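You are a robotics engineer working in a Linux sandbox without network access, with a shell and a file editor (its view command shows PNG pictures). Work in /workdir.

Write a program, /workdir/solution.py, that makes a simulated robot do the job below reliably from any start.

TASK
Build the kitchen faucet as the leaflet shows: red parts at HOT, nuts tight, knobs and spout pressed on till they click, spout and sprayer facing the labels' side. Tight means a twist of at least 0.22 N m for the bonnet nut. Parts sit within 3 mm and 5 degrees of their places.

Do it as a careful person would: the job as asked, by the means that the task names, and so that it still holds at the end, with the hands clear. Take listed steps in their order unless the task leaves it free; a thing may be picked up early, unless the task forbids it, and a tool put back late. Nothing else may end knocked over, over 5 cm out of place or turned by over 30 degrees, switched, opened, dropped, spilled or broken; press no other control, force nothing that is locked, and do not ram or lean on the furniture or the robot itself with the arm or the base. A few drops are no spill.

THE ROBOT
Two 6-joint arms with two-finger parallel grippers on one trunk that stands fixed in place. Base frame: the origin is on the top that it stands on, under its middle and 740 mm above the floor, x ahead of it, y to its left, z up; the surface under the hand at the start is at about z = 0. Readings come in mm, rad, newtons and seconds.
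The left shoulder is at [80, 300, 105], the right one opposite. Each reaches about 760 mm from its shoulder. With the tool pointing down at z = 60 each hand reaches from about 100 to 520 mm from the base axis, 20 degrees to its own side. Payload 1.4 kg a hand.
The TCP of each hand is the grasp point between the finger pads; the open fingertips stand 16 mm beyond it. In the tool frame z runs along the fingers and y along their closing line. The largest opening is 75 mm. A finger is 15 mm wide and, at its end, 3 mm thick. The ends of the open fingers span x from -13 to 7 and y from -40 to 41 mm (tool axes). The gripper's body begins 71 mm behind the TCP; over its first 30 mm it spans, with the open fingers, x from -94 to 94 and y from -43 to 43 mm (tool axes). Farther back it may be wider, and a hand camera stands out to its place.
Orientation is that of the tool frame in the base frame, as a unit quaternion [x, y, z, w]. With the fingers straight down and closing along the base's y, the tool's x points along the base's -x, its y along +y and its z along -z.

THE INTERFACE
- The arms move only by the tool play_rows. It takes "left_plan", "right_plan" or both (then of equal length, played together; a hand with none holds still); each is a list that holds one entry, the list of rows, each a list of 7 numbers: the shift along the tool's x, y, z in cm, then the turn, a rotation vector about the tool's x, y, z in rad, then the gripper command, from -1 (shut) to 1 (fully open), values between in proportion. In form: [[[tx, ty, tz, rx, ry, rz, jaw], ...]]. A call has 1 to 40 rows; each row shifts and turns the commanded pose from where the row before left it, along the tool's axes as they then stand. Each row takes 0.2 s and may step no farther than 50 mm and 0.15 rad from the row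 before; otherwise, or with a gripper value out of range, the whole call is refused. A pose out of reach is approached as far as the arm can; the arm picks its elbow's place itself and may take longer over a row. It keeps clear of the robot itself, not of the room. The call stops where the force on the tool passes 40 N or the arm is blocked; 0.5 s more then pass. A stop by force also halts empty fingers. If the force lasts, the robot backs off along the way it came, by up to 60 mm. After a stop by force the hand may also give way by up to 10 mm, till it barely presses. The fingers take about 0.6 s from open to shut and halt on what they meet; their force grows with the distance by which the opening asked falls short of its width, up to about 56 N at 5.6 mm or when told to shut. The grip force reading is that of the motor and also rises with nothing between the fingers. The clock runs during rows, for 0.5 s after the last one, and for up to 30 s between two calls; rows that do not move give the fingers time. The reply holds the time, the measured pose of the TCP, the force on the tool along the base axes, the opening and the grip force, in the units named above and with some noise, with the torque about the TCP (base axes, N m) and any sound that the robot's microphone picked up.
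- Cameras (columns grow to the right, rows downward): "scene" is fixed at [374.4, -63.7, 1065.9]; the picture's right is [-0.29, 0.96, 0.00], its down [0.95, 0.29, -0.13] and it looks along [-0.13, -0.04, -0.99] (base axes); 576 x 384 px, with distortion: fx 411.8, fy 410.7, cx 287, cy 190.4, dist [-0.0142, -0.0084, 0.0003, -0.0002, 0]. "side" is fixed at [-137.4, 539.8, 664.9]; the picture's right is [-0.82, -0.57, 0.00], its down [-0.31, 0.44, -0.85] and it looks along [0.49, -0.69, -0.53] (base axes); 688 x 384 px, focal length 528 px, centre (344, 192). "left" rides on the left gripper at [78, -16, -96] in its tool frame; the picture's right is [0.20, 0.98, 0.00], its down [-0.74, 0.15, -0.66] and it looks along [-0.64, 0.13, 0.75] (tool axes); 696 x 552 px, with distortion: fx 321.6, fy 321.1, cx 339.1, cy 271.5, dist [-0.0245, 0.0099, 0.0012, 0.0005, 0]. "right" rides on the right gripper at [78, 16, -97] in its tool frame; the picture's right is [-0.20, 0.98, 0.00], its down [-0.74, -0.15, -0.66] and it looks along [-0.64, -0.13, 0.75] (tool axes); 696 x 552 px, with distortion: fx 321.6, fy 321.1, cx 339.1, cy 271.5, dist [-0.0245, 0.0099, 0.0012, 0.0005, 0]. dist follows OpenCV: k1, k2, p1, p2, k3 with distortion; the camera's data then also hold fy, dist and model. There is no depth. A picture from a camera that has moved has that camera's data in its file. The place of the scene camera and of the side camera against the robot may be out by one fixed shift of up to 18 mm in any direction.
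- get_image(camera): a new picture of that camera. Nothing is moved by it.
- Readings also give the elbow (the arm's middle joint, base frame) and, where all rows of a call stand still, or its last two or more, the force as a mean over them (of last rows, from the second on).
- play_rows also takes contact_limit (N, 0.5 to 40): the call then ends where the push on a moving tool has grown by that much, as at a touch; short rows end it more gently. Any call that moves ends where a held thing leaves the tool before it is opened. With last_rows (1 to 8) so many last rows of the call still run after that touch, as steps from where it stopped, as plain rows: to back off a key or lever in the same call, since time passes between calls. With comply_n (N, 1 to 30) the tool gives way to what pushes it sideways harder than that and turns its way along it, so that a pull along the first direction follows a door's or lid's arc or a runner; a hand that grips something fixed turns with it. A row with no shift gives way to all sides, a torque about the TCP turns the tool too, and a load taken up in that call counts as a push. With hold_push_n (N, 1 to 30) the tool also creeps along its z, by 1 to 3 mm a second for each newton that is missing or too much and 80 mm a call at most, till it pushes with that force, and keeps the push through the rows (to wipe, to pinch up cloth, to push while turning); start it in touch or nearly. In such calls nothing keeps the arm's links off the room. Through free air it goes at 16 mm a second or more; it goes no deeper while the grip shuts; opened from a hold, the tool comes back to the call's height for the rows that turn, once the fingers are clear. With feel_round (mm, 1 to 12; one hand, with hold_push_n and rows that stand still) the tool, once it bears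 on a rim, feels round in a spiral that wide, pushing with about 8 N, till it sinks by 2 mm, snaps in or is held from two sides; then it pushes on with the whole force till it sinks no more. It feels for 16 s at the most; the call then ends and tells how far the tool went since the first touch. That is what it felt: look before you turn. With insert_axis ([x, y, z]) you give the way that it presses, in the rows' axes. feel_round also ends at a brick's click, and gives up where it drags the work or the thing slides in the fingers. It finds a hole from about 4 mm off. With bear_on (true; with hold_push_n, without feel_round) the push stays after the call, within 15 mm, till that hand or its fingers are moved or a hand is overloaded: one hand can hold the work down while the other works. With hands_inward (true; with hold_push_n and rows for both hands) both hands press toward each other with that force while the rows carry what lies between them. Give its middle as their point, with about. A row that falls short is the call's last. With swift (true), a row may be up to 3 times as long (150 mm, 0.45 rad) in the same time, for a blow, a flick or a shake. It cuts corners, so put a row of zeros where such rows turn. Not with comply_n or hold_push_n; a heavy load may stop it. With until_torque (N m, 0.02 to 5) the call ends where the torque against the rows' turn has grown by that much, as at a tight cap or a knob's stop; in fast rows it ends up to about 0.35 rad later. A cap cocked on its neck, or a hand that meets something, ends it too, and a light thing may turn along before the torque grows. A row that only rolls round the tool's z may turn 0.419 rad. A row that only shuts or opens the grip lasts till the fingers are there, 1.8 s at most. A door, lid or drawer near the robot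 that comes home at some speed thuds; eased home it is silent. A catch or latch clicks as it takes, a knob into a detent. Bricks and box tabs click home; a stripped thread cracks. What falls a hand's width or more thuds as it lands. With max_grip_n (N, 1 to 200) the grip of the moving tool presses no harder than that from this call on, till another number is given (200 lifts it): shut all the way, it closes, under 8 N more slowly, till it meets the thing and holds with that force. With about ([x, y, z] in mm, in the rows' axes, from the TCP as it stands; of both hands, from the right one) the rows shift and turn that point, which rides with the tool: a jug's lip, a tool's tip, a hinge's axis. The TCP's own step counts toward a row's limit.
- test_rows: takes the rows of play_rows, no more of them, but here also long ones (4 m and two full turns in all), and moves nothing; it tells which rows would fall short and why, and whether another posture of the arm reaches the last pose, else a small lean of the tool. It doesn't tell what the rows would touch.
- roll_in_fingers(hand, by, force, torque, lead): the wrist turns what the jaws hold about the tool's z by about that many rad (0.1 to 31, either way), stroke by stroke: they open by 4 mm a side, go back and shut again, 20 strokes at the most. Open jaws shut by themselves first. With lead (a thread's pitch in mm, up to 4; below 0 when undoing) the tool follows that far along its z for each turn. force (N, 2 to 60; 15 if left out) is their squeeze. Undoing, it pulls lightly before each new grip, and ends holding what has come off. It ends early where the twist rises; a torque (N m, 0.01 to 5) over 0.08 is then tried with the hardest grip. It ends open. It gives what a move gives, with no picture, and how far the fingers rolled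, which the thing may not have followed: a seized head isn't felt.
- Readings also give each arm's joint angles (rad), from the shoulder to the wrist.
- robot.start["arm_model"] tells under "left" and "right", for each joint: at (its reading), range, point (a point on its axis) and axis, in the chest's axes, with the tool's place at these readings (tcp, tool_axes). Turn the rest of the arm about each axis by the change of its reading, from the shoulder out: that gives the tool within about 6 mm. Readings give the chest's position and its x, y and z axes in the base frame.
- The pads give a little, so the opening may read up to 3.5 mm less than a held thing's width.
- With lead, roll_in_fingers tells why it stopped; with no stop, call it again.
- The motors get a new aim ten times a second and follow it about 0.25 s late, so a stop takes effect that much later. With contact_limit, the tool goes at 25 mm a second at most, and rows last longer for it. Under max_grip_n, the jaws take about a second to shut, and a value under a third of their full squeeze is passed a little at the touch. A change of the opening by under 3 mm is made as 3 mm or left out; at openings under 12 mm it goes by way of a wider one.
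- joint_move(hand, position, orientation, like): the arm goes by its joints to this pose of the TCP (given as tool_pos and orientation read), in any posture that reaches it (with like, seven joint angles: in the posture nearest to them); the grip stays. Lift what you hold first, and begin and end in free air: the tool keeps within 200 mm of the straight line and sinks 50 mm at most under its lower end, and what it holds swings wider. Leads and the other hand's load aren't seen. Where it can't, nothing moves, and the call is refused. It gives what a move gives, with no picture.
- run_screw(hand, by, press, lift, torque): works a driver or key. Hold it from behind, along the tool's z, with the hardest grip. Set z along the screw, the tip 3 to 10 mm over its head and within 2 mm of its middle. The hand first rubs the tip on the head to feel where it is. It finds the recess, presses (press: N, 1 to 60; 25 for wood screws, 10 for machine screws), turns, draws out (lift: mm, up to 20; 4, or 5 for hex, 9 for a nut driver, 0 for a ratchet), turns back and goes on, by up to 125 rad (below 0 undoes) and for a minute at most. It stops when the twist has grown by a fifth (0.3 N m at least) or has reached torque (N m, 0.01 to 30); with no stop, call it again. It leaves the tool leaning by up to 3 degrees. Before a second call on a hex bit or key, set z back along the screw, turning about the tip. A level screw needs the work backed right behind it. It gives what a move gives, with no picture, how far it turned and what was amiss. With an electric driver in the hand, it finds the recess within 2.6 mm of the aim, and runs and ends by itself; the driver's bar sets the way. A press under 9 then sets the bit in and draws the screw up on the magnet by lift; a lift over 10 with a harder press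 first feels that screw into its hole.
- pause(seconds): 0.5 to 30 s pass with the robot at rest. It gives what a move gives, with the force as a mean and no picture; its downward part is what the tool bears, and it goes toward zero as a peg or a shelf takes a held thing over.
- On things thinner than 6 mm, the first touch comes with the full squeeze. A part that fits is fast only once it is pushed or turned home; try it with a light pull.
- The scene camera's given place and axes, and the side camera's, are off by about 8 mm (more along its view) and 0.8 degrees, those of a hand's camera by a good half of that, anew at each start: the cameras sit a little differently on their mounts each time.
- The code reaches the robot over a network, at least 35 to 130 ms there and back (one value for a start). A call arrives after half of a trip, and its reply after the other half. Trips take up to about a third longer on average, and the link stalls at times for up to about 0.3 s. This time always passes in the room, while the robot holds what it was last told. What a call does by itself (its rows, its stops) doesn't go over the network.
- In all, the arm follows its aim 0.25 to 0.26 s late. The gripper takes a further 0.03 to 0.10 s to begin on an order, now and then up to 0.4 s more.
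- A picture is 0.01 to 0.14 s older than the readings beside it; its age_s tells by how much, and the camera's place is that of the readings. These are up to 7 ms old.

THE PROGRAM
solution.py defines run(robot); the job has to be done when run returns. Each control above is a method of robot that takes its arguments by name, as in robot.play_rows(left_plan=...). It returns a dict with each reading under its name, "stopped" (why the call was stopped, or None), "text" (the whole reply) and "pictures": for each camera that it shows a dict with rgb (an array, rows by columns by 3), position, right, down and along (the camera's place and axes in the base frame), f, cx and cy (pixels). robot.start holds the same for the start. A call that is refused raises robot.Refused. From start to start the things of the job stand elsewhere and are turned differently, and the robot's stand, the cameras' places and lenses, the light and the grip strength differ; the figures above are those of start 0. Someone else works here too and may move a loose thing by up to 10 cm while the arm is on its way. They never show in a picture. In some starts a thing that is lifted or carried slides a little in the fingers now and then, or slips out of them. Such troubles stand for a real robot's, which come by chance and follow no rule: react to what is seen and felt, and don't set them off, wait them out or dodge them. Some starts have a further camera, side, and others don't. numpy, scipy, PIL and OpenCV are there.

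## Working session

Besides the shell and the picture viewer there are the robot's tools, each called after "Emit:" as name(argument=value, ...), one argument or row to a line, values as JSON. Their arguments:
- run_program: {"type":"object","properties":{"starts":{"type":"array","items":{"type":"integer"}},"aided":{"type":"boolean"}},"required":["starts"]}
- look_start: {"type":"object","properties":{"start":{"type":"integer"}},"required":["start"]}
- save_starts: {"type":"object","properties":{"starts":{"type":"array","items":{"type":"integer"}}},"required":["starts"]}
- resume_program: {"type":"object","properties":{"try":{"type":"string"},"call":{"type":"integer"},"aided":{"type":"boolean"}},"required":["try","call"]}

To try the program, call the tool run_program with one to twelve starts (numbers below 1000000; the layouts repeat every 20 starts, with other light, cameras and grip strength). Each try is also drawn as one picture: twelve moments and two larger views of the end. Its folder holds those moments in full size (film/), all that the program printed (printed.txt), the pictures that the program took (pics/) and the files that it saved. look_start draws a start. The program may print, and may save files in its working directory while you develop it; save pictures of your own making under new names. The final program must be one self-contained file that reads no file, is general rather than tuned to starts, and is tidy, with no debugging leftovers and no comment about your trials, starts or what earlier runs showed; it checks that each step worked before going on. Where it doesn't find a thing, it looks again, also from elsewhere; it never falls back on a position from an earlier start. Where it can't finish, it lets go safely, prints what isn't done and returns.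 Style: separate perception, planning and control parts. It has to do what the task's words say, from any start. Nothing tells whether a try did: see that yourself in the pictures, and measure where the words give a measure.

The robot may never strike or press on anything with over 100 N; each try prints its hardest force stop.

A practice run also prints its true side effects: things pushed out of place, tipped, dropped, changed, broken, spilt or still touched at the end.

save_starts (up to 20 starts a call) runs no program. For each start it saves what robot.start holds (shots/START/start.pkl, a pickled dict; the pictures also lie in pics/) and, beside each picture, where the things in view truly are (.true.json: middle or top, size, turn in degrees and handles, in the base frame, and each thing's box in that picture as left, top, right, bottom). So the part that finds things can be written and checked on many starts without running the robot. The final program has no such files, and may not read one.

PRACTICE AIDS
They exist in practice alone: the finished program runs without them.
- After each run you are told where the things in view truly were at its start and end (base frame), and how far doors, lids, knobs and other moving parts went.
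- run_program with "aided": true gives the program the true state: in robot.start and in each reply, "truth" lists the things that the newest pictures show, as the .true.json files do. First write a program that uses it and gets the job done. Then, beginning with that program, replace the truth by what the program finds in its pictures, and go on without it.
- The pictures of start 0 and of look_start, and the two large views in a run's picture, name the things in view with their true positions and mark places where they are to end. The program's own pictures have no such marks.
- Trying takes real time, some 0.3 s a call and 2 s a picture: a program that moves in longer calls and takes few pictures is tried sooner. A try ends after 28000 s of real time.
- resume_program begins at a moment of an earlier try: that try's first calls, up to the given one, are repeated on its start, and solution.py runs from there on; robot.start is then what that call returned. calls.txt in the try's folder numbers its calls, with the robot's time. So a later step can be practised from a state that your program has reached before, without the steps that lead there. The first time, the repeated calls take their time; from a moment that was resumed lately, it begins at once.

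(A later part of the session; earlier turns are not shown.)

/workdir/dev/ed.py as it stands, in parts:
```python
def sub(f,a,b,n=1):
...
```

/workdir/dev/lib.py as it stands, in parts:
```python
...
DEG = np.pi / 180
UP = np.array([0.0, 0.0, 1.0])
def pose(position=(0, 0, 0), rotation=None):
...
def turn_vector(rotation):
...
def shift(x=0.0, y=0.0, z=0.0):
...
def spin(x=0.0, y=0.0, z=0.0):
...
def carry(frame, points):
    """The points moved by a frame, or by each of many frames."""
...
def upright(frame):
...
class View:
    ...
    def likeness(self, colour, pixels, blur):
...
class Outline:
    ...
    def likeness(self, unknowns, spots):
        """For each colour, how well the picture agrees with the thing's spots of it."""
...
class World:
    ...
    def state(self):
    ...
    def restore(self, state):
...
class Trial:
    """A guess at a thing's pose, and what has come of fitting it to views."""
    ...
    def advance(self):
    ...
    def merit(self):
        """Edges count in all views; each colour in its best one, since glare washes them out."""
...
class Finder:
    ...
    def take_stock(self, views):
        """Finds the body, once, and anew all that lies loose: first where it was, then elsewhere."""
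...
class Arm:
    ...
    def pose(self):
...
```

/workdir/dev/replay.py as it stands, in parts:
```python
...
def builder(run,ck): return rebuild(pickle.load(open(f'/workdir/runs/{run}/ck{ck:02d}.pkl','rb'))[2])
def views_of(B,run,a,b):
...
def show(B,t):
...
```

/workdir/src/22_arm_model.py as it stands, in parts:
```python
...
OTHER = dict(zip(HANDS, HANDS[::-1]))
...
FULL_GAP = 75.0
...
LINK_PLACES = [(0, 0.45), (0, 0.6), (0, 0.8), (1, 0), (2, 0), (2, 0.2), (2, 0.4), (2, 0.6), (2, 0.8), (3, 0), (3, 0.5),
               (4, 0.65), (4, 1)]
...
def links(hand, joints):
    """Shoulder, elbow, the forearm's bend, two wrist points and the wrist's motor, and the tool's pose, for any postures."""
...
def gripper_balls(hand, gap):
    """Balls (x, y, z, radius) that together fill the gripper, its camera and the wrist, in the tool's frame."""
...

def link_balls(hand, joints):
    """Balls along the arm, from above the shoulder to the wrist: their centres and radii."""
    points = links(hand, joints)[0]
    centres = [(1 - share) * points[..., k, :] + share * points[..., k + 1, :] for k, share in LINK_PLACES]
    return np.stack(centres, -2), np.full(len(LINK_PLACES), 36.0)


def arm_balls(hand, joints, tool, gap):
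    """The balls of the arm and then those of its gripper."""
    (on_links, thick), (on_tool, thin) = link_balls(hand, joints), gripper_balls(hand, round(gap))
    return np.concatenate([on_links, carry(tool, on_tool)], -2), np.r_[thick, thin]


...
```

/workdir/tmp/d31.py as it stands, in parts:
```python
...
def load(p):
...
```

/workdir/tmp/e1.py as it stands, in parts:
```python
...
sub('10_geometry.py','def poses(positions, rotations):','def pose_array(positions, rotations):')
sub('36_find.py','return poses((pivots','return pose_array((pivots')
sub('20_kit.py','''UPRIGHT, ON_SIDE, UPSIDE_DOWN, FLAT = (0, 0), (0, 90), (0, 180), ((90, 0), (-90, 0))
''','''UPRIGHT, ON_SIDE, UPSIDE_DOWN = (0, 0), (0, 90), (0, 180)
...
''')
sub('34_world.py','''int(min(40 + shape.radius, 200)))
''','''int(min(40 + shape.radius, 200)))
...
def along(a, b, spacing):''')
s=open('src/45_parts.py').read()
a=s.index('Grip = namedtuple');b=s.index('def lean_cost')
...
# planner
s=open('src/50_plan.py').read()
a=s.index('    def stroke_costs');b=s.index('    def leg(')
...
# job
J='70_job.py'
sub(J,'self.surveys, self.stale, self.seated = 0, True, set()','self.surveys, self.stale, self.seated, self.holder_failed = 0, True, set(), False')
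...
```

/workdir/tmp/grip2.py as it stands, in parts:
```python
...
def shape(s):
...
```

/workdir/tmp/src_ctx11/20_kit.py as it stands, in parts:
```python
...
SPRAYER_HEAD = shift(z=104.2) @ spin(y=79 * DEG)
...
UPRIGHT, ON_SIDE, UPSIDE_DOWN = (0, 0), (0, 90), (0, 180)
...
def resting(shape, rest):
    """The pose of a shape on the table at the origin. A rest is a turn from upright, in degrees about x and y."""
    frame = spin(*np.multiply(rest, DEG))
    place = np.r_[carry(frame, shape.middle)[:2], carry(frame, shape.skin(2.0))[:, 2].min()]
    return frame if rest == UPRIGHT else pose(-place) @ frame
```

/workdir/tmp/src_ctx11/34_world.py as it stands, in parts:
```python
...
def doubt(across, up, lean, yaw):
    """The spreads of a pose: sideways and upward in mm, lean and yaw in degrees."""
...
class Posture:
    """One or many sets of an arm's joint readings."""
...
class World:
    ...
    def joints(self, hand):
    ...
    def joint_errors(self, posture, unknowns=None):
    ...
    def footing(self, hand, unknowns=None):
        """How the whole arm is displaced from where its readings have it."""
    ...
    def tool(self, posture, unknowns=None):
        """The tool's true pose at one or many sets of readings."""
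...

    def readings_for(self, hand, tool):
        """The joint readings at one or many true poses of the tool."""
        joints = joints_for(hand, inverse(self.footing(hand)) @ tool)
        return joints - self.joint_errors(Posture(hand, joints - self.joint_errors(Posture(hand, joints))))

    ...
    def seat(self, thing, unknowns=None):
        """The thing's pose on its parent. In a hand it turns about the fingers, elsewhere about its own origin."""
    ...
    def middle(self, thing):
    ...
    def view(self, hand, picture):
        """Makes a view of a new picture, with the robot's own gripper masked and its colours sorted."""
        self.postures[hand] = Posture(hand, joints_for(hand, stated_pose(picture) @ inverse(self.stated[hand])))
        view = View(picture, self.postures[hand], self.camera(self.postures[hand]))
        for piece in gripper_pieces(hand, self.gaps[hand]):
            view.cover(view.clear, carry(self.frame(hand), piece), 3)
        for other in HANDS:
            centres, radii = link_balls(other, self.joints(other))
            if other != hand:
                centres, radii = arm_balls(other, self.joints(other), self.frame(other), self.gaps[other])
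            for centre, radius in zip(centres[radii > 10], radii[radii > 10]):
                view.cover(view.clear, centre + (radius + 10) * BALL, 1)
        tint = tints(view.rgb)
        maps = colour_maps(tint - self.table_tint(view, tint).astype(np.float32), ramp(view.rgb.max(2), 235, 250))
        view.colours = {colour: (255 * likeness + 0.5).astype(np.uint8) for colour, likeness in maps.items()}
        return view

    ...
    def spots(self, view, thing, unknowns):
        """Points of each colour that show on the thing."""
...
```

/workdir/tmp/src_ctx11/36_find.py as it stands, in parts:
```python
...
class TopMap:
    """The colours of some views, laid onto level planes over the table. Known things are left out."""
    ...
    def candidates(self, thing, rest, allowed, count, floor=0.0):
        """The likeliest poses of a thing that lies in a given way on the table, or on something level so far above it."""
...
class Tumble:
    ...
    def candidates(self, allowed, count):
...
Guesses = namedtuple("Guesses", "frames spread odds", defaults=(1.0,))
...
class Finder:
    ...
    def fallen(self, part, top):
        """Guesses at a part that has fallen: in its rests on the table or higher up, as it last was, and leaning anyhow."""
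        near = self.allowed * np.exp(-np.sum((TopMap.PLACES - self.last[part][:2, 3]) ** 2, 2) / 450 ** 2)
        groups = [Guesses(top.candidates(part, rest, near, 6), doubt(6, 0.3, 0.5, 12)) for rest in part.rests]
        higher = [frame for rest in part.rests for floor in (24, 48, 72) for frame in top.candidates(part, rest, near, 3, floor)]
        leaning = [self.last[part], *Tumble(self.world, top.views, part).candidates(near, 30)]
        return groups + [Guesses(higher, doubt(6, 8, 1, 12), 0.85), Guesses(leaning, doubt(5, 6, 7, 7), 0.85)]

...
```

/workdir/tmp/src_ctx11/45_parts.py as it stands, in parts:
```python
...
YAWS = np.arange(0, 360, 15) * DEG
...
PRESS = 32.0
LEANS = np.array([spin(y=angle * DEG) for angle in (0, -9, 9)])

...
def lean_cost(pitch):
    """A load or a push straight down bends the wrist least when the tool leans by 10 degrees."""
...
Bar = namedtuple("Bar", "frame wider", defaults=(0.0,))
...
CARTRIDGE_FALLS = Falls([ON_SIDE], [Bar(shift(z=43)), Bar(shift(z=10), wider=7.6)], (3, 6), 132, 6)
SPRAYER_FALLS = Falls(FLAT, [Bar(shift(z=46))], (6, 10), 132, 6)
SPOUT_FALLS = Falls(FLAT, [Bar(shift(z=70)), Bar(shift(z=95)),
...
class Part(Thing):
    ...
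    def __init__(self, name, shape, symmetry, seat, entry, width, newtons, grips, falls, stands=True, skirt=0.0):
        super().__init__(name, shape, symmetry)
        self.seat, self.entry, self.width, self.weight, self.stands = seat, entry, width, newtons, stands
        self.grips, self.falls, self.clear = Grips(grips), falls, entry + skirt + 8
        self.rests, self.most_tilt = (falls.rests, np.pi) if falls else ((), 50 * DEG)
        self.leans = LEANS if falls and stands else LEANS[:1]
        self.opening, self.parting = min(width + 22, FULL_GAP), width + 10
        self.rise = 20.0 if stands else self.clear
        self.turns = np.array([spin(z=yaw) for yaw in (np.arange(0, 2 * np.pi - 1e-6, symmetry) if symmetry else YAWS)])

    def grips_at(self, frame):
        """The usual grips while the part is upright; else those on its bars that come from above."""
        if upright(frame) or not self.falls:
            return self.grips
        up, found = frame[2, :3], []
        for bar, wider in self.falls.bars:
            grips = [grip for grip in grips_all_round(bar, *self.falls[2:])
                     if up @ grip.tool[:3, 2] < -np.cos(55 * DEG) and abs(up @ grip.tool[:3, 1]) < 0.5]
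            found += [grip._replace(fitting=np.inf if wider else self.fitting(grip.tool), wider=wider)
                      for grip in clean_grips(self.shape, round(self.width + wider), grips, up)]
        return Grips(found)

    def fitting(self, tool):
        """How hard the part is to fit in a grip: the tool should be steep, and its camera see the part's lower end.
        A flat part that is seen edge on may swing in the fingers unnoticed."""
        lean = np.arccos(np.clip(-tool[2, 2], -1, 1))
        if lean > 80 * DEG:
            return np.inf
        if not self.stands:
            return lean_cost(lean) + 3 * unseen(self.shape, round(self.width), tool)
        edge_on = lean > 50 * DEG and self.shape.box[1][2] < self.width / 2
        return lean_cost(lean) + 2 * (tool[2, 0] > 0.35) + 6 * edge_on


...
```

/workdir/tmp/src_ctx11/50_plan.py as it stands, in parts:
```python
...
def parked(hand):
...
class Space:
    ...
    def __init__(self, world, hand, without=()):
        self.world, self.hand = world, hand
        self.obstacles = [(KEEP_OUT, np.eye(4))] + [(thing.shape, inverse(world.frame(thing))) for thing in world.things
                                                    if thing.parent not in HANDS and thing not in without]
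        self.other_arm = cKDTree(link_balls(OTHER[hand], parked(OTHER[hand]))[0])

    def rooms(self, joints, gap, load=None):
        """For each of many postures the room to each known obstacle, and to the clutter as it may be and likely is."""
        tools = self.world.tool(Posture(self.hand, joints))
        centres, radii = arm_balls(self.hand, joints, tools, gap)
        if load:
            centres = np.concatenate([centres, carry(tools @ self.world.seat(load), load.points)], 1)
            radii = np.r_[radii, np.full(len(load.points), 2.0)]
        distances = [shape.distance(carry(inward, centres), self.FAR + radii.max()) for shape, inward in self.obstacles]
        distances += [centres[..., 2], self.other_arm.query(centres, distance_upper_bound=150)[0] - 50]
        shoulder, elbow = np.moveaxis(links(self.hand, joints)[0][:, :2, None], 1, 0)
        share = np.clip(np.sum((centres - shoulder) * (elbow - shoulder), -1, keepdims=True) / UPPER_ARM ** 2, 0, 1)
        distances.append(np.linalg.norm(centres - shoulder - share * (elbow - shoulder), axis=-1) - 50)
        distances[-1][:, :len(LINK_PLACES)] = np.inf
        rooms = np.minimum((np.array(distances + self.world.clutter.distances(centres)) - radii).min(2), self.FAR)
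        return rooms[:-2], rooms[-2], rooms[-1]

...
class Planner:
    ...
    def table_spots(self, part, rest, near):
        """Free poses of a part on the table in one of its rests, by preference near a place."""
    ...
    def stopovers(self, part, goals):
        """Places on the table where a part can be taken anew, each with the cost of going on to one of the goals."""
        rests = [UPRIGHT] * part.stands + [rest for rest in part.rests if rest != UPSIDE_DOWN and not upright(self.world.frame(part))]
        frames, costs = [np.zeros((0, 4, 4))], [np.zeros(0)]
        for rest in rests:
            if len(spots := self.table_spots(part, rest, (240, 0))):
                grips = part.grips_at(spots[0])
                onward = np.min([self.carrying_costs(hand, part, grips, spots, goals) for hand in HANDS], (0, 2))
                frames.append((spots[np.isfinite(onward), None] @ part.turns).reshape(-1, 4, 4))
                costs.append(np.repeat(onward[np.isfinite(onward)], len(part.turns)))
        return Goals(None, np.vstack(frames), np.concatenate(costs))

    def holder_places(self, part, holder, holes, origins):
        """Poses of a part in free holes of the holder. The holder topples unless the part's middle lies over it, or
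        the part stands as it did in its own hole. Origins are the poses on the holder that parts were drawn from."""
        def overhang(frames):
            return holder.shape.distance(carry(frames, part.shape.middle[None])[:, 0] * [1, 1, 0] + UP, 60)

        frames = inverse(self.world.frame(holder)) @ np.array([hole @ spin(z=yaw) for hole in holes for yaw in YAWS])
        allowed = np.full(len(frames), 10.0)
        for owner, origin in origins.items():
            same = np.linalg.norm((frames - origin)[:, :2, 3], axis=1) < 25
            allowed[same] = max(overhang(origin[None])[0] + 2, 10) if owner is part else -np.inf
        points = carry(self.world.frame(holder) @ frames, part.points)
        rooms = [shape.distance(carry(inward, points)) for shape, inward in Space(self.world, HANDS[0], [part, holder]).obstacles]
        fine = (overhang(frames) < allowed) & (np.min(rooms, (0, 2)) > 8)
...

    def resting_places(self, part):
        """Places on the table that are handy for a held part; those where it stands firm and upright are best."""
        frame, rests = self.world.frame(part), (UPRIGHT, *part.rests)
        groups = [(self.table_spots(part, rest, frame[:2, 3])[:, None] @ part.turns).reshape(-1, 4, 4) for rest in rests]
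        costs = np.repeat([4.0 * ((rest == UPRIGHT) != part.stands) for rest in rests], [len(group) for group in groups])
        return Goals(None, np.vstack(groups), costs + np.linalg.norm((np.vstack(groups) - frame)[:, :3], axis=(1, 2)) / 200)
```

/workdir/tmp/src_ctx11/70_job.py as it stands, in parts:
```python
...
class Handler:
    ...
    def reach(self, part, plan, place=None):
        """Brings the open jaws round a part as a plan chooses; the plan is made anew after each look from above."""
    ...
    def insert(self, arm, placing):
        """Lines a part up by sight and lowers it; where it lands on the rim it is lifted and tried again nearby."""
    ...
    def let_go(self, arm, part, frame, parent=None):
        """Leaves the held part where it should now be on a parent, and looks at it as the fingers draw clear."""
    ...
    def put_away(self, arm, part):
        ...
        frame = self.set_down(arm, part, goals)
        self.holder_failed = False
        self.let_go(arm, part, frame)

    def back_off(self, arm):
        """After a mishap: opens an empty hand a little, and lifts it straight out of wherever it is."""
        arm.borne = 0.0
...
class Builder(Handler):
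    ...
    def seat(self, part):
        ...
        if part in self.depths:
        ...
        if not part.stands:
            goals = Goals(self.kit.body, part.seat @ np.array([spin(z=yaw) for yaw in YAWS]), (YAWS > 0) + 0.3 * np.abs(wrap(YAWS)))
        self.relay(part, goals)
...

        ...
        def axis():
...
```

View /workdir/tmp/a.png

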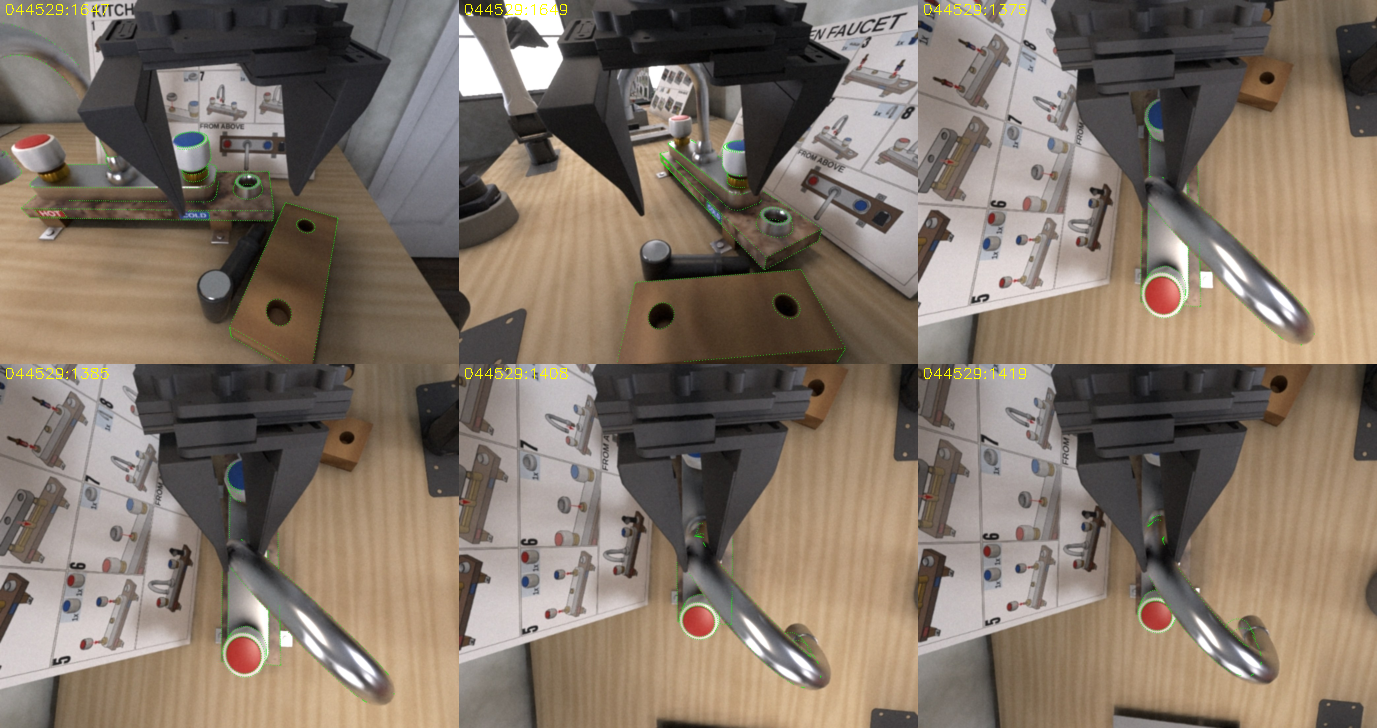

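```bash
cd /workdir && grep STEP runs/044_start530/log.txt | sed -n 8,12p; a=$(grep "STEP 7" runs/044_start530/log.txt | sed 's/\[\([0-9]*\).*/\1/'); b=$(grep "STEP 11" runs/044_start530/log.txt | sed 's/\[\([0-9]*\).*/\1/'); ./lg 044_start530 $a $b | grep -v "hardest\| gap \|entered\|>> row . (.*): touch\|bear" | cut -c1-140 | head -150
```

```text
[582 1360s] STEP 7 seat red knob
[859 1928s] STEP 8 press red knob
[881 1968s] STEP 9 seat blue knob
[1479 3257s] STEP 10 press blue knob
[1501 3298s] STEP 11 seat spout ring
582 left bonnet nut [0.1 0.0 0.2 0.0]
582 STEP 7 seat red knob
594 felt [0.2 0.4 1.9] [-0.0 -0.2 0.0] F [0.5, -0.6, 0.9]
594 reached red knob left cost 0.6 pitch 30 head -30 lean 30 [-2.5 1.4 24.6] goal None miss [0.2 0.4 1.9]
597 DROP red knob row 6 of 10
600 !! seat red knob: practice drop
638 find red knob 0.73 [365.3 296.0 17.6] tilt 0 14s
642 find red knob 0.78 [365.3 295.1 17.6] tilt 0 13s
644 find red knob 0.65 [365.1 296.1 24.6] tilt 1 33s
646 find red knob 0.71 [365.5 296.0 17.6] tilt 0 33s
648 find red knob 0.56 [365.0 296.1 17.6] tilt 0 33s
656 felt [0.4 0.4 5.9] [-0.0 -0.8 -0.0] F [0.6, 1.1, 6.5]
656 !! seat red knob: the fingers met something at the red knob
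701 felt [0.1 0.8 6.8] [-0.2 -0.3 0.3] F [1.9, -0.1, 1.4]
701 !! seat red knob: the fingers met something at the red knob
748 felt [1.5 -0.4 5.2] [-0.0 -0.5 0.0] F [-0.3, 0.2, 8.9]
748 !! seat red knob: the fingers met something at the red knob
793 felt [2.1 0.4 4.6] [0.0 -0.7 0.1] F [-2.1, 0.5, 6.8]
793 !! seat red knob: the fingers met something at the red knob
830 plan red knob -> body left 6.4 0s
830 plan red knob -> table left 5.4 2s
830 plan red knob -> body left 6.4 0s
833 plan red knob -> body left 6.2 0s
838 felt [0.8 0.1 4.1] [-0.0 -0.3 0.2] F [-0.9, 0.5, 8.4]
838 reached red knob left cost 6.2 pitch 10 head 112 lean 10 [0.5 -0.9 24.5] goal None miss [0.8 0.1 4.1]
852 felt [1.5 -0.9 -0.2] [0.2 -0.3 -0.1] F [-0.1, -0.4, -0.1]
853 down red knob [324.7 -43.7 89.7] tilt 0 is 1 pitch 10
859 left red knob [0.3 -0.4 0.5 0.0]
859 STEP 8 press red knob
870 felt [-0.2 0.8 0.4] [-0.3 0.1 0.0] F [1.6, 1.3, 0.5]
870 reached red knob right cost 0.1 pitch 10 head 90 lean 10 [0.5 0.9 24.5] goal None miss [-0.2 0.8 0.4]
874 >> heard: snap
881 left red knob [0.6 0.7 0.5 0.0]
881 STEP 9 seat blue knob
887 felt [0.4 0.3 1.8] [0.1 0.0 -0.2] F [-0.1, -0.6, 0.2]
887 reached blue knob right cost 0.5 pitch 20 head 77 lean 20 [-0.5 -1.9 24.8] goal None miss [0.4 0.3 1.8]
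890 DROP blue knob row 9 of 19
891 >> heard: thud
893 !! seat blue knob: practice drop
929 find blue knob 0.41 [43.3 -114.9 18.3] tilt 180 25s
933 find blue knob 0.45 [43.3 -114.9 18.3] tilt 180 18s
939 find blue knob 0.49 [43.2 -114.9 18.3] tilt 180 15s
939 plan blue knob -> body left inf 1s
939 plan blue knob -> table left 3.5 4s
939 plan blue knob -> table left 3.5 3s
941 plan blue knob -> table left 3.4 2s
946 felt [-0.1 -0.8 -0.0] [-0.3 -0.3 -0.2] F [-0.3, 1.0, 0.5]
946 reached blue knob left cost 3.4 pitch 48 head -163 lean -132 [-4.1 1.1 12.5] goal None miss [-0.1 -0.8 -0.0]
953 felt [0.5 -2.1 2.4] [-0.4 -0.1 -0.0] F [-0.3, -0.1, 3.2]
953 down blue knob [252.5 92.5 23.8] tilt 90 is 90 pitch 44
991 find blue knob 0.52 [239.6 76.1 20.0] tilt 89 30s
994 find blue knob 0.44 [239.9 76.9 22.3] tilt 94 27s
999 find blue knob 0.47 [239.8 76.9 22.1] tilt 94 40s
999 plan blue knob -> body left 2.5 0s
999 plan blue knob -> body left 2.5 0s
1004 plan blue knob -> body left 2.4 0s
1010 felt [0.8 0.0 -0.0] [-0.2 -0.1 0.1] F [-0.1, 0.0, 0.9]
1010 reached blue knob left cost 2.4 pitch 34 head 44 lean 60 [0.0 4.9 21.0] goal None miss [0.8 0.0 -0.0]
1025 felt [3.3 -6.7 19.2] [-3.3 -1.6 -0.0] F [-1.2, 1.4, 5.0]
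1026 RIM blue knob [-0.7 -9.3 19.5] -> [-0.7 -9.3 19.5]
1036 felt [3.6 -7.6 20.0] [-3.6 -1.8 -0.0] F [-0.5, 0.6, 3.2]
1037 RIM blue knob [-0.9 -10.0 19.8] -> [-0.9 -10.0 19.8]
1047 felt [3.4 -6.4 20.2] [-3.3 -1.6 -0.0] F [-1.1, 0.6, 4.4]
1048 RIM blue knob [-0.6 -10.8 19.8] -> [-0.6 -10.8 19.8]
1058 felt [3.5 -6.1 19.6] [-3.2 -1.5 -0.1] F [-0.8, 2.4, 2.7]
1059 RIM blue knob [-1.6 -6.8 19.2] -> [-1.7 -5.0 18.1]
1069 felt [2.7 -6.4 20.1] [-3.1 -1.6 -0.1] F [0.5, -0.2, 4.2]
1070 RIM blue knob [2.1 -8.0 19.1] -> [2.1 -8.0 19.1]
1080 felt [3.5 -7.0 20.0] [-3.5 -1.8 0.1] F [0.8, -0.4, 5.2]
1081 RIM blue knob [-2.9 -9.5 19.0] -> [-2.9 -9.5 19.0]
1092 felt [2.9 -9.0 20.4] [-3.7 -1.8 -0.0] F [-0.5, -0.8, 2.5]
1093 RIM blue knob [-2.2 -14.7 19.6] -> [-2.2 -14.7 19.6]
1103 felt [4.5 -7.1 19.9] [-3.7 -1.7 0.1] F [0.3, -0.4, 3.5]
1104 RIM blue knob [0.3 -6.9 19.2] -> [0.1 -5.2 18.4]
1105 !! seat blue knob: the blue knob does not go into its place
1110 felt [1.8 -2.1 5.9] [-1.0 -1.1 -0.2] F [-0.3, -0.7, 3.1]
1110 down blue knob [197.6 -120.0 23.8] tilt 90 is 91 pitch 30
1116 plan blue knob -> body left 2.1 1s
1116 plan blue knob -> body left 2.1 1s
1118 plan blue knob -> body left 2.1 1s
1126 felt [-0.0 -0.7 0.7] [-0.5 0.1 -0.0] F [0.6, 0.0, -0.4]
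1126 reached blue knob left cost 2.1 pitch 36 head 179 lean 54 [0.0 4.6 22.1] goal None miss [-0.0 -0.7 0.7]
1143 felt [3.9 -7.7 17.9] [-3.3 -1.5 0.0] F [0.3, 0.6, 2.8]
1144 RIM blue knob [-0.9 -7.5 17.9] -> [-0.9 -7.4 17.4]
1154 felt [4.5 -10.2 19.9] [-4.8 -2.1 -0.1] F [-0.6, 2.5, 1.3]
1155 RIM blue knob [-2.4 -13.6 19.5] -> [-2.4 -13.6 19.5]
1166 felt [3.0 -7.6 19.2] [-3.4 -1.5 0.1] F [0.2, -1.8, 4.0]
1167 RIM blue knob [-0.9 -11.9 19.2] -> [-0.9 -11.9 19.2]
1174 felt [3.2 -7.4 19.7] [-3.6 -1.7 0.1] F [1.3, -1.7, 3.0]
1175 RIM blue knob [-1.7 -8.1 19.2] -> [-1.7 -8.1 19.2]
1185 felt [3.1 -7.3 19.5] [-3.4 -1.6 -0.0] F [0.4, 0.4, 5.9]
1186 RIM blue knob [0.4 -9.4 19.2] -> [0.4 -9.4 19.2]
1192 felt [4.0 -7.0 19.5] [-3.3 -1.6 0.0] F [0.1, -0.4, 4.6]
1193 RIM blue knob [-2.3 -10.4 19.2] -> [-2.3 -10.4 19.2]
1203 felt [4.1 -10.6 20.2] [-4.7 -2.2 -0.0] F [0.6, -0.1, 3.2]
1204 RIM blue knob [-1.6 -17.1 19.7] -> [-1.6 -17.1 19.7]
1216 felt [2.7 -6.5 19.2] [-3.1 -1.4 0.0] F [-0.1, 1.5, 3.3]
1217 RIM blue knob [-0.5 -5.4 18.7] -> [-0.6 -3.9 17.9]
1218 !! seat blue knob: the blue knob does not go into its place
1223 felt [1.3 -0.4 4.2] [-0.5 -0.4 -0.1] F [-0.7, 1.0, 1.9]
1223 down blue knob [197.6 -120.0 23.8] tilt 90 is 90 pitch 28
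1229 plan blue knob -> body right 2.1 1s
1229 plan blue knob -> body right 2.1 1s
1235 plan blue knob -> body right 2.1 0s
1241 felt [0.9 -1.3 -0.3] [0.2 0.1 -0.0] F [-0.9, -0.1, 0.5]
1241 reached blue knob right cost 2.1 pitch 36 head 180 lean 54 [0.0 4.6 22.1] goal None miss [0.9 -1.3 -0.3]
1258 felt [14.9 3.2 21.1] [0.7 -6.2 1.0] F [0.9, 0.3, -1.3]
1259 RIM blue knob [-10.2 -14.3 19.6] -> [-10.2 -14.3 19.6]
1265 felt [13.3 3.9 21.2] [1.0 -6.4 1.3] F [-0.4, 0.1, -0.3]
1266 RIM blue knob [-8.8 -13.5 19.7] -> [-8.8 -13.5 19.7]
1272 felt [7.2 2.5 20.4] [0.7 -3.5 0.9] F [0.8, 0.0, 0.6]
1273 RIM blue knob [-4.4 -9.9 19.0] -> [-4.4 -9.9 19.0]
1283 felt [13.8 2.7 21.0] [0.7 -5.7 1.1] F [-0.7, -1.5, -0.9]
1284 RIM blue knob [-9.4 -11.3 19.5] -> [-9.4 -11.3 19.5]
1292 felt [10.1 2.5 20.7] [0.6 -4.1 1.1] F [1.2, 0.6, -0.2]
1293 RIM blue knob [-4.4 -10.5 19.1] -> [-4.4 -10.5 19.1]
1299 felt [20.4 1.6 17.4] [0.3 -7.9 1.4] F [-0.1, 0.9, 3.8]
1300 RIM blue knob [-17.0 -17.9 16.9] -> [-17.0 -17.9 16.9]
1308 felt [19.3 1.2 16.7] [0.2 -8.1 1.4] F [2.0, -0.2, 3.9]
1309 RIM blue knob [-15.2 -20.6 16.3] -> [-15.2 -20.6 16.3]
1317 felt [13.8 3.4 21.4] [0.7 -6.5 1.5] F [-0.6, 0.3, -0.6]
1318 RIM blue knob [-7.9 -10.2 19.9] -> [-7.9 -10.2 19.9]
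1319 !! seat blue knob: the blue knob does not go into its place
1326 felt [3.9 0.5 5.2] [-0.3 -1.7 0.2] F [-0.2, 1.0, 7.4]
1326 down blue knob [220.0 -220.0 0.0] tilt 0 is 7 pitch 50
1333 !! seat blue knob: the blue knob is not where it was
1368 find blue knob 0.58 [226.0 -221.1 18.2] tilt 180 38s
1371 find blue knob 0.57 [224.9 -221.2 18.1] tilt 180 33s
1373 find blue knob 0.59 [225.8 -221.2 18.2] tilt 180 25s
1373 plan blue knob -> body left inf 1s
1373 plan blue knob -> table left 3.5 2s
1373 plan blue knob -> table left 3.5 2s
1379 plan blue knob -> table left 3.3 3s
1384 felt [0.6 -0.2 2.2] [-0.3 -0.0 0.2] F [0.0, 0.4, 1.1]
1384 reached blue knob left cost 3.3 pitch 48 head -43 lean -132 [3.0 3.0 12.5] goal None miss [0.6 -0.2 2.2]
1391 felt [-0.3 -0.4 2.7] [0.0 -0.1 0.1] F [-0.8, 0.1, 1.7]
1391 down blue knob [252.5 92.5 23.8] tilt 90 is 90 pitch 43
1429 find blue knob 0.55 [240.9 74.8 19.8] tilt 89 24s
1432 find blue knob 0.48 [240.8 74.9 23.7] tilt 90 36s
1437 find blue knob 0.52 [240.5 75.3 23.5] tilt 90 33s
1443 find blue knob 0.48 [241.5 75.5 23.4] tilt 90 29s
1443 plan blue knob -> body left 2.0 0s
1443 plan blue knob -> body left 2.0 0s
1445 plan blue knob -> body left 1.9 0s
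1451 felt [0.2 -0.5 0.7] [-0.2 0.1 -0.1] F [-0.2, 0.2, 0.7]
1451 reached blue knob left cost 1.9 pitch 36 head -135 lean 54 [-4.6 0.0 22.1] goal None miss [0.2 -0.5 0.7]
1472 felt [-0.8 1.7 1.2] [0.3 0.1 -0.0] F [-0.8, 2.9, 1.8]
1473 down blue knob [324.8 -246.8 90.2] tilt 0 is 0 pitch 56
1479 left blue knob [0.4 0.6 0.4 0.0]
1479 STEP 10 press blue knob
```

```bash
cd /workdir && ls runs/044_start530 | grep -E '^o(06[45]|08[34]|09[89]|10[012]|112|145|146)' | tr '\n' ' '; ./crop 3 0.66 350 400 1050 1000 044_start530 642 648 653 994 999 1008 1013 1021 1026
```

```text
o0642.jpg o0644.jpg o0646.jpg o0648.jpg o0650.jpg o0653.jpg o0833.jpg o0836.jpg o0841.jpg o0843.jpg o0847.jpg o0994.jpg o0999.jpg o1004.jpg o1008.jpg o1013.jpg o1015.jpg o1019.jpg o1023.jpg o1026.jpg o1121.jpg o1129.jpg o1450.jpg o1454.jpg o1456.jpg o1460.jpg o1464.jpg 
```

```bash
cd /workdir && ./crop 3 0.5 250 300 1150 1104 044_start530 642 644 653 994 999 1008 1013 1023 1026
```

```text
(no output)
```

View /workdir/tmp/a.png

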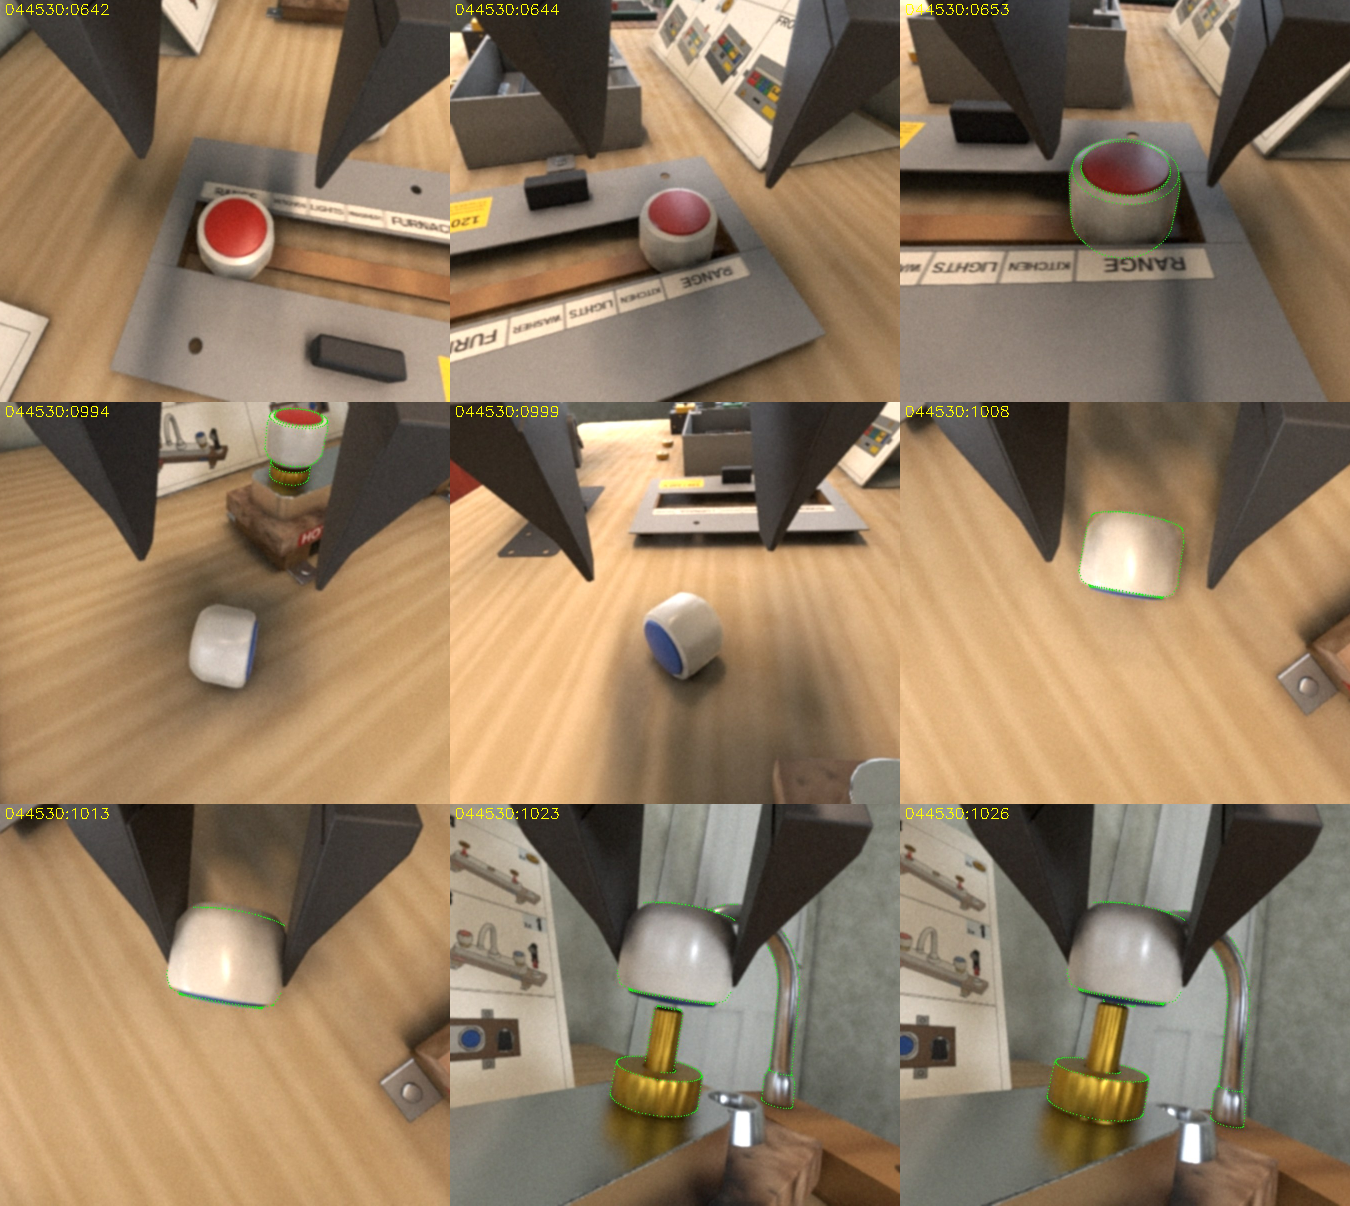

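```bash
cd /workdir && sed -n 73,82p src/36_find.py && cat tmp/r1.py && python3 - <<'E'
import sys;sys.path.insert(0,'dev')
from ed import sub
# calibrated balls
sub('22_arm_model.py','''def link_balls(hand, joints):
    """Balls along the arm, from above the shoulder to the wrist: their centres and radii."""
    points = links(hand, joints)[0]
    centres = [(1 - share) * points[..., k, :] + share * points[..., k + 1, :] for k, share in LINK_PLACES]
    return np.stack(centres, -2), np.full(len(LINK_PLACES), 36.0)


def arm_balls(hand, joints, tool, gap):
    """The balls of the arm and then those of its gripper."""
    (on_links, thick), (on_tool, thin) = link_balls(hand, joints), gripper_balls(hand, round(gap))
    return np.concatenate([on_links, carry(tool, on_tool)], -2), np.r_[thick, thin]
''','''def arm_balls(hand, joints, gap):
    """The centres and radii of balls along the arm, from above the shoulder on, and then those of its gripper."""
    (points, tool), (on_tool, radii) = links(hand, joints), gripper_balls(hand, round(gap))
    on_links = np.stack([(1 - share) * points[..., k, :] + share * points[..., k + 1, :] for k, share in LINK_PLACES], -2)
    return np.concatenate([on_links, carry(tool, on_tool)], -2), np.r_[np.full(len(LINK_PLACES), 36.0), radii]
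''')
sub('34_world.py','''    def readings_for(self, hand, tool):
''','''    def balls(self, posture, gap):
        """The true centres, and the radii, of the balls that fill an arm at one or many sets of readings."""
        centres, radii = arm_balls(posture.hand, posture.joints + self.joint_errors(posture), gap)
        return carry(self.footing(posture.hand), centres), radii

    def readings_for(self, hand, tool):
''')
sub('34_world.py','''            centres, radii = link_balls(other, self.joints(other))
            if other != hand:
                centres, radii = arm_balls(other, self.joints(other), self.frame(other), self.gaps[other])
            for centre, radius in zip(centres[radii > 10], radii[radii > 10]):
''','''            centres, radii = self.balls(self.postures[other], self.gaps[other])
            thick = radii > (35 if other == hand else 10)
            for centre, radius in zip(centres[thick], radii[thick]):
''')
sub('50_plan.py','''cKDTree(link_balls(OTHER[hand], parked(OTHER[hand]))[0])''','''cKDTree(arm_balls(OTHER[hand], parked(OTHER[hand]), FULL_GAP)[0][:len(LINK_PLACES)])''')
sub('50_plan.py','''        tools = self.world.tool(Posture(self.hand, joints))
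        centres, radii = arm_balls(self.hand, joints, tools, gap)
        if load:
            centres = np.concatenate([centres, carry(tools @ self.world.seat(load), load.points)], 1)
''','''        postures = Posture(self.hand, joints)
        centres, radii = self.world.balls(postures, gap)
        if load:
            centres = np.concatenate([centres, carry(self.world.tool(postures) @ self.world.seat(load), load.points)], 1)
''')
# table goals
sub('45_parts.py','''    def grips_at(self, frame):''','''    def alike(self, frames, rest):
        """The poses, and all that rest in the same way but for a turn about the part's axis."""
        return (frames[:, None] @ (ALL_TURNS if rest == ON_SIDE else self.turns)).reshape(-1, 4, 4)

    def grips_at(self, frame):''')
sub('45_parts.py','''        self.turns = np.array([spin(z=yaw) for yaw in (np.arange(0, 2 * np.pi - 1e-6, symmetry) if symmetry else YAWS)])''',
'''        self.turns = ALL_TURNS[::round(symmetry / YAWS[1]) or 1]''')
sub('45_parts.py','''LEANS = np.array(''','''ALL_TURNS = np.array([spin(z=yaw) for yaw in YAWS])
LEANS = np.array(''')
sub('70_job.py','''part.seat @ np.array([spin(z=yaw) for yaw in YAWS]), (YAWS''','''part.seat @ ALL_TURNS, (YAWS''')
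sub('50_plan.py','''np.array([hole @ spin(z=yaw) for hole in holes for yaw in YAWS])''','''np.vstack([hole @ ALL_TURNS for hole in holes])''')
sub('50_plan.py','''                frames.append((spots[np.isfinite(onward), None] @ part.turns).reshape(-1, 4, 4))
                costs.append(np.repeat(onward[np.isfinite(onward)], len(part.turns)))''',
'''                frames.append(part.alike(spots[np.isfinite(onward)], rest))
                costs.append(np.repeat(onward[np.isfinite(onward)], len(part.alike(spots[:1], rest))))''')
sub('50_plan.py','''        """Places on the table that are handy for a held part; those where it stands firm and upright are best."""
        frame, rests = self.world.frame(part), (UPRIGHT, *part.rests)
        groups = [(self.table_spots(part, rest, frame[:2, 3])[:, None] @ part.turns).reshape(-1, 4, 4) for rest in rests]
        costs = np.repeat([4.0 * ((rest == UPRIGHT) != part.stands) for rest in rests], [len(group) for group in groups])
''','''        """Places on the table that are handy for a held part. It had best stand firm; at worst it leans as it is held."""
        frame, rests = self.world.frame(part), (UPRIGHT, *part.rests)
        groups = [part.alike(self.table_spots(part, rest, frame[:2, 3]), rest) for rest in rests]
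        as_held = self.table_spots(part, tuple(turn_vector(frame[:3, :3]) / DEG), frame[:2, 3])
        groups += [as_held, shift(z=12) @ as_held]
        costs = np.repeat([4.0 * ((rest == UPRIGHT) != part.stands) for rest in rests] + [15, 25], [len(group) for group in groups])
''')
sub('20_kit.py','''A rest is a turn from upright, in degrees about x and y."""''','''A rest is a turn from upright, as a vector in degrees."""''')
sub('45_parts.py','''        A flat part that is seen edge on may swing in the fingers unnoticed."""''','''        Held from the side, a flat part may swing in the fingers unnoticed, and a keyed one may be turned out of reach."""''')
sub('45_parts.py','''        edge_on = lean > 50 * DEG and self.shape.box[1][2] < self.width / 2
        return lean_cost(lean) + 2 * (tool[2, 0] > 0.35) + 6 * edge_on''','''        awkward = lean > 50 * DEG and (self.symmetry > 0 or self.shape.box[1][2] < self.width / 2)
        return lean_cost(lean) + 2 * (tool[2, 0] > 0.35) + 6 * awkward''')
sub('45_parts.py','''[Bar(shift(z=46))], (6, 10), 132, 6)''','''[Bar(shift(z=46)), Bar(SPRAYER_HEAD @ shift(z=-21) @ spin(x=np.pi), wider=3.0)], (6, 10), 132, 6)''')
# flips
sub('36_find.py','''        groups = [Guesses(top.candidates(part, rest, near, 6), doubt(6, 0.3, 0.5, 12)) for rest in part.rests]
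        higher = [frame for rest in part.rests for floor in (24, 48, 72) for frame in top.candidates(part, rest, near, 3, floor)]
''','''        groups = [Guesses(lying(rest, 6, 0), doubt(6, 0.3, 0.5, 12)) for rest in part.rests]
        higher = [frame for rest in part.rests for floor in (24, 48, 72) for frame in lying(rest, 3, floor)]
''')
sub('36_find.py','''        near = self.allowed * np.exp(-np.sum((TopMap.PLACES - self.last[part]''','''        def lying(rest, count, floor):
            frames = top.candidates(part, rest, near, count, floor)
            end_for_end = pose(2 * part.shape.middle[2] * UP) @ spin(x=np.pi)
            return frames + [frame @ end_for_end for frame in frames if rest == ON_SIDE and not part.symmetry]

        near = self.allowed * np.exp(-np.sum((TopMap.PLACES - self.last[part]''')
sub('70_job.py','''        self.holder_failed = False
        self.let_go(arm, part, frame)
''','''        self.holder_failed = False
        if not upright(frame):
            self.finder.doubted.add(part)
        self.let_go(arm, part, frame)
''')
E
python3 build.py; OMP_NUM_THREADS=1 timeout 550 python3 tmp/r1.py 044_start530 09 "blue knob" 955 999
```

```text
        yaws = np.arange(0, thing.period(rest) or DEG, np.clip(10 / reach, 4 * DEG, 30 * DEG))
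        merits = np.array([self.agreement(probes, turn((0, 0, yaw))) for yaw in yaws]) * allowed
        best, found = merits.max(0), []
        for _ in range(count):
            cell = np.unravel_index(best.argmax(), best.shape)
            frame = shift(*self.PLACES[cell], floor) @ spin(z=yaws[merits[(slice(None), *cell)].argmax()])
            found.append(frame @ resting(thing.shape, rest))
            best[np.linalg.norm(self.PLACES - self.PLACES[cell], axis=2) < max(24, 0.3 * reach)] = 0
        return found

import sys;sys.path.insert(0,'/workdir/dev')
from replay import *
run,ck,name,a,b=sys.argv[1],int(sys.argv[2]),sys.argv[3],int(sys.argv[4]),int(sys.argv[5])
B=builder(run,ck);part=[p for p in B.kit.parts if p.name==name][0];V=views_of(B,run,a,b);print(len(V),'views')
B.finder.doubted.add(part);f=B.finder.find
def find(t,v):
    t0=time.time();r=f(t,v);print('find',round(r,2),show(B,t),'%.0fs'%(time.time()-t0));return r
B.finder.find=find;B.finder.take_stock(V)
if part in B.world.things:
    eyes=[]
    for k in range(3):
        t0=time.time();c=B.planner.viewing(B.world.middle(part),70+part.shape.radius,eyes)
        if c.hand is None or not np.isfinite(c.cost): print('no view');break
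        eyes.append((c.goal@CAMERA_MOUNT[c.hand])[:3,3]);print('view',c.hand,'%.1f'%c.cost,eyes[-1].round(),'%.1fs'%(time.time()-t0))
    goals=Goals(B.kit.body,part.seat@part.turns);c=B.planner.carrying(part,goals);print('direct',c.hand,c.cost)
    c=B.planner.carrying(part,B.planner.stopovers(part,goals));print('table',c.hand,c.cost)
17 views
find 0.49 blue knob [239.  76.  24.] tilt 90 14s
view left 0.0 [149. 143. 203.] 0.3s
view right 0.1 [259. -63. 181.] 0.2s
view left 0.2 [326. 188. 181.] 0.2s
direct left 1.9418427513881846
table left 1.8908399693461728
```

```bash
cd /workdir && cat dev/replay.py; cat > tmp/r2.py <<'E'
import sys;sys.path.insert(0,'/workdir/dev')
from replay import *
run,ck,name,a,b=sys.argv[1],int(sys.argv[2]),sys.argv[3],int(sys.argv[4]),int(sys.argv[5])
B=builder(run,ck);part=[p for p in B.kit.parts if p.name==name][0];V=views_of(B,run,a,b);print(len(V),'views')
B.finder.doubted.add(part);B.finder.take_stock(V);W=B.world
F=W.frame(part);print(show(B,part),F[:3,2])
for G in (F,F@pose(2*part.shape.middle[2]*UP)@spin(x=np.pi)):
    st=W.state();t=Trial(W,part,G,doubt(6,.3,.5,12),None,V)
    for k in range(4): t.advance()
    print(G[:3,2],'%.2f'%t.merit(),[(round(f.support,2),{k:round(float(v),2) for k,v in f.likeness.items()}) for f in t.fits]);W.restore(st)
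E
OMP_NUM_THREADS=1 timeout 550 python3 tmp/r2.py 044_start530 09 "blue knob" 955 999; OMP_NUM_THREADS=1 timeout 550 python3 tmp/r2.py 044_start530 09 "blue knob" 955 991;
```

```text
"""offline: a checkpoint's Builder with the survey pictures taken between two calls"""
import sys;sys.path[:0]=['/workdir/dev','/workdir/tmp']
from fallen import *
import json,pp
def builder(run,ck): return rebuild(pickle.load(open(f'/workdir/runs/{run}/ck{ck:02d}.pkl','rb'))[2])
def views_of(B,run,a,b):
    W=B.world;V=[]
    for f in dict.fromkeys(pp.pic(run,n) for n in range(a,b+1)):
        if f==pp.pic(run,a-1): continue
        p=json.load(open(f[:-3]+'json'));p['rgb']=cv2.imread(f)[...,::-1];h='left' if 'left' in f else 'right'
        for g in HANDS: W.postures[g]=Posture(g,parked(g));W.gaps[g]=75.
        V.append(W.view(h,p))
    for g in HANDS: W.postures[g]=Posture(g,parked(g))
    return V
def show(B,t):
    W=B.world
    return f'{t.name} {np.round(W.middle(t))} tilt {tilt(W.frame(t))/DEG:.0f}' if t in W.things else t.name+' none'
17 views
blue knob [239.  76.  24.] tilt 90 [-0.71 -0.7  -0.  ]
[-0.71 -0.7  -0.  ] 0.49 [(np.float64(0.56), {'white': 0.91}), (np.float64(0.45), {'blue': 0.78, 'white': 0.86}), (np.float64(0.55), {'white': 0.93}), (np.float64(0.6), {'white': 0.95})]
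[0.71 0.7  0.  ] 0.49 [(np.float64(0.44), {'white': 0.92}), (np.float64(0.45), {'white': 0.78}), (np.float64(0.6), {'white': 0.9}), (np.float64(0.6), {'white': 0.86})]
15 views
blue knob [239.  77.  24.] tilt 91 [-0.72 -0.7  -0.01]
[-0.72 -0.7  -0.01] 0.57 [(np.float64(0.61), {'white': 0.93}), (np.float64(0.57), {'white': 0.94}), (np.float64(0.68), {'white': 0.91}), (np.float64(0.52), {'white': 0.93})]
[0.72 0.7  0.01] 0.44 [(np.float64(0.42), {'white': 0.91}), (np.float64(0.6), {'white': 0.85}), (np.float64(0.46), {'white': 0.88}), (np.float64(0.33), {'white': 0.98})]
```

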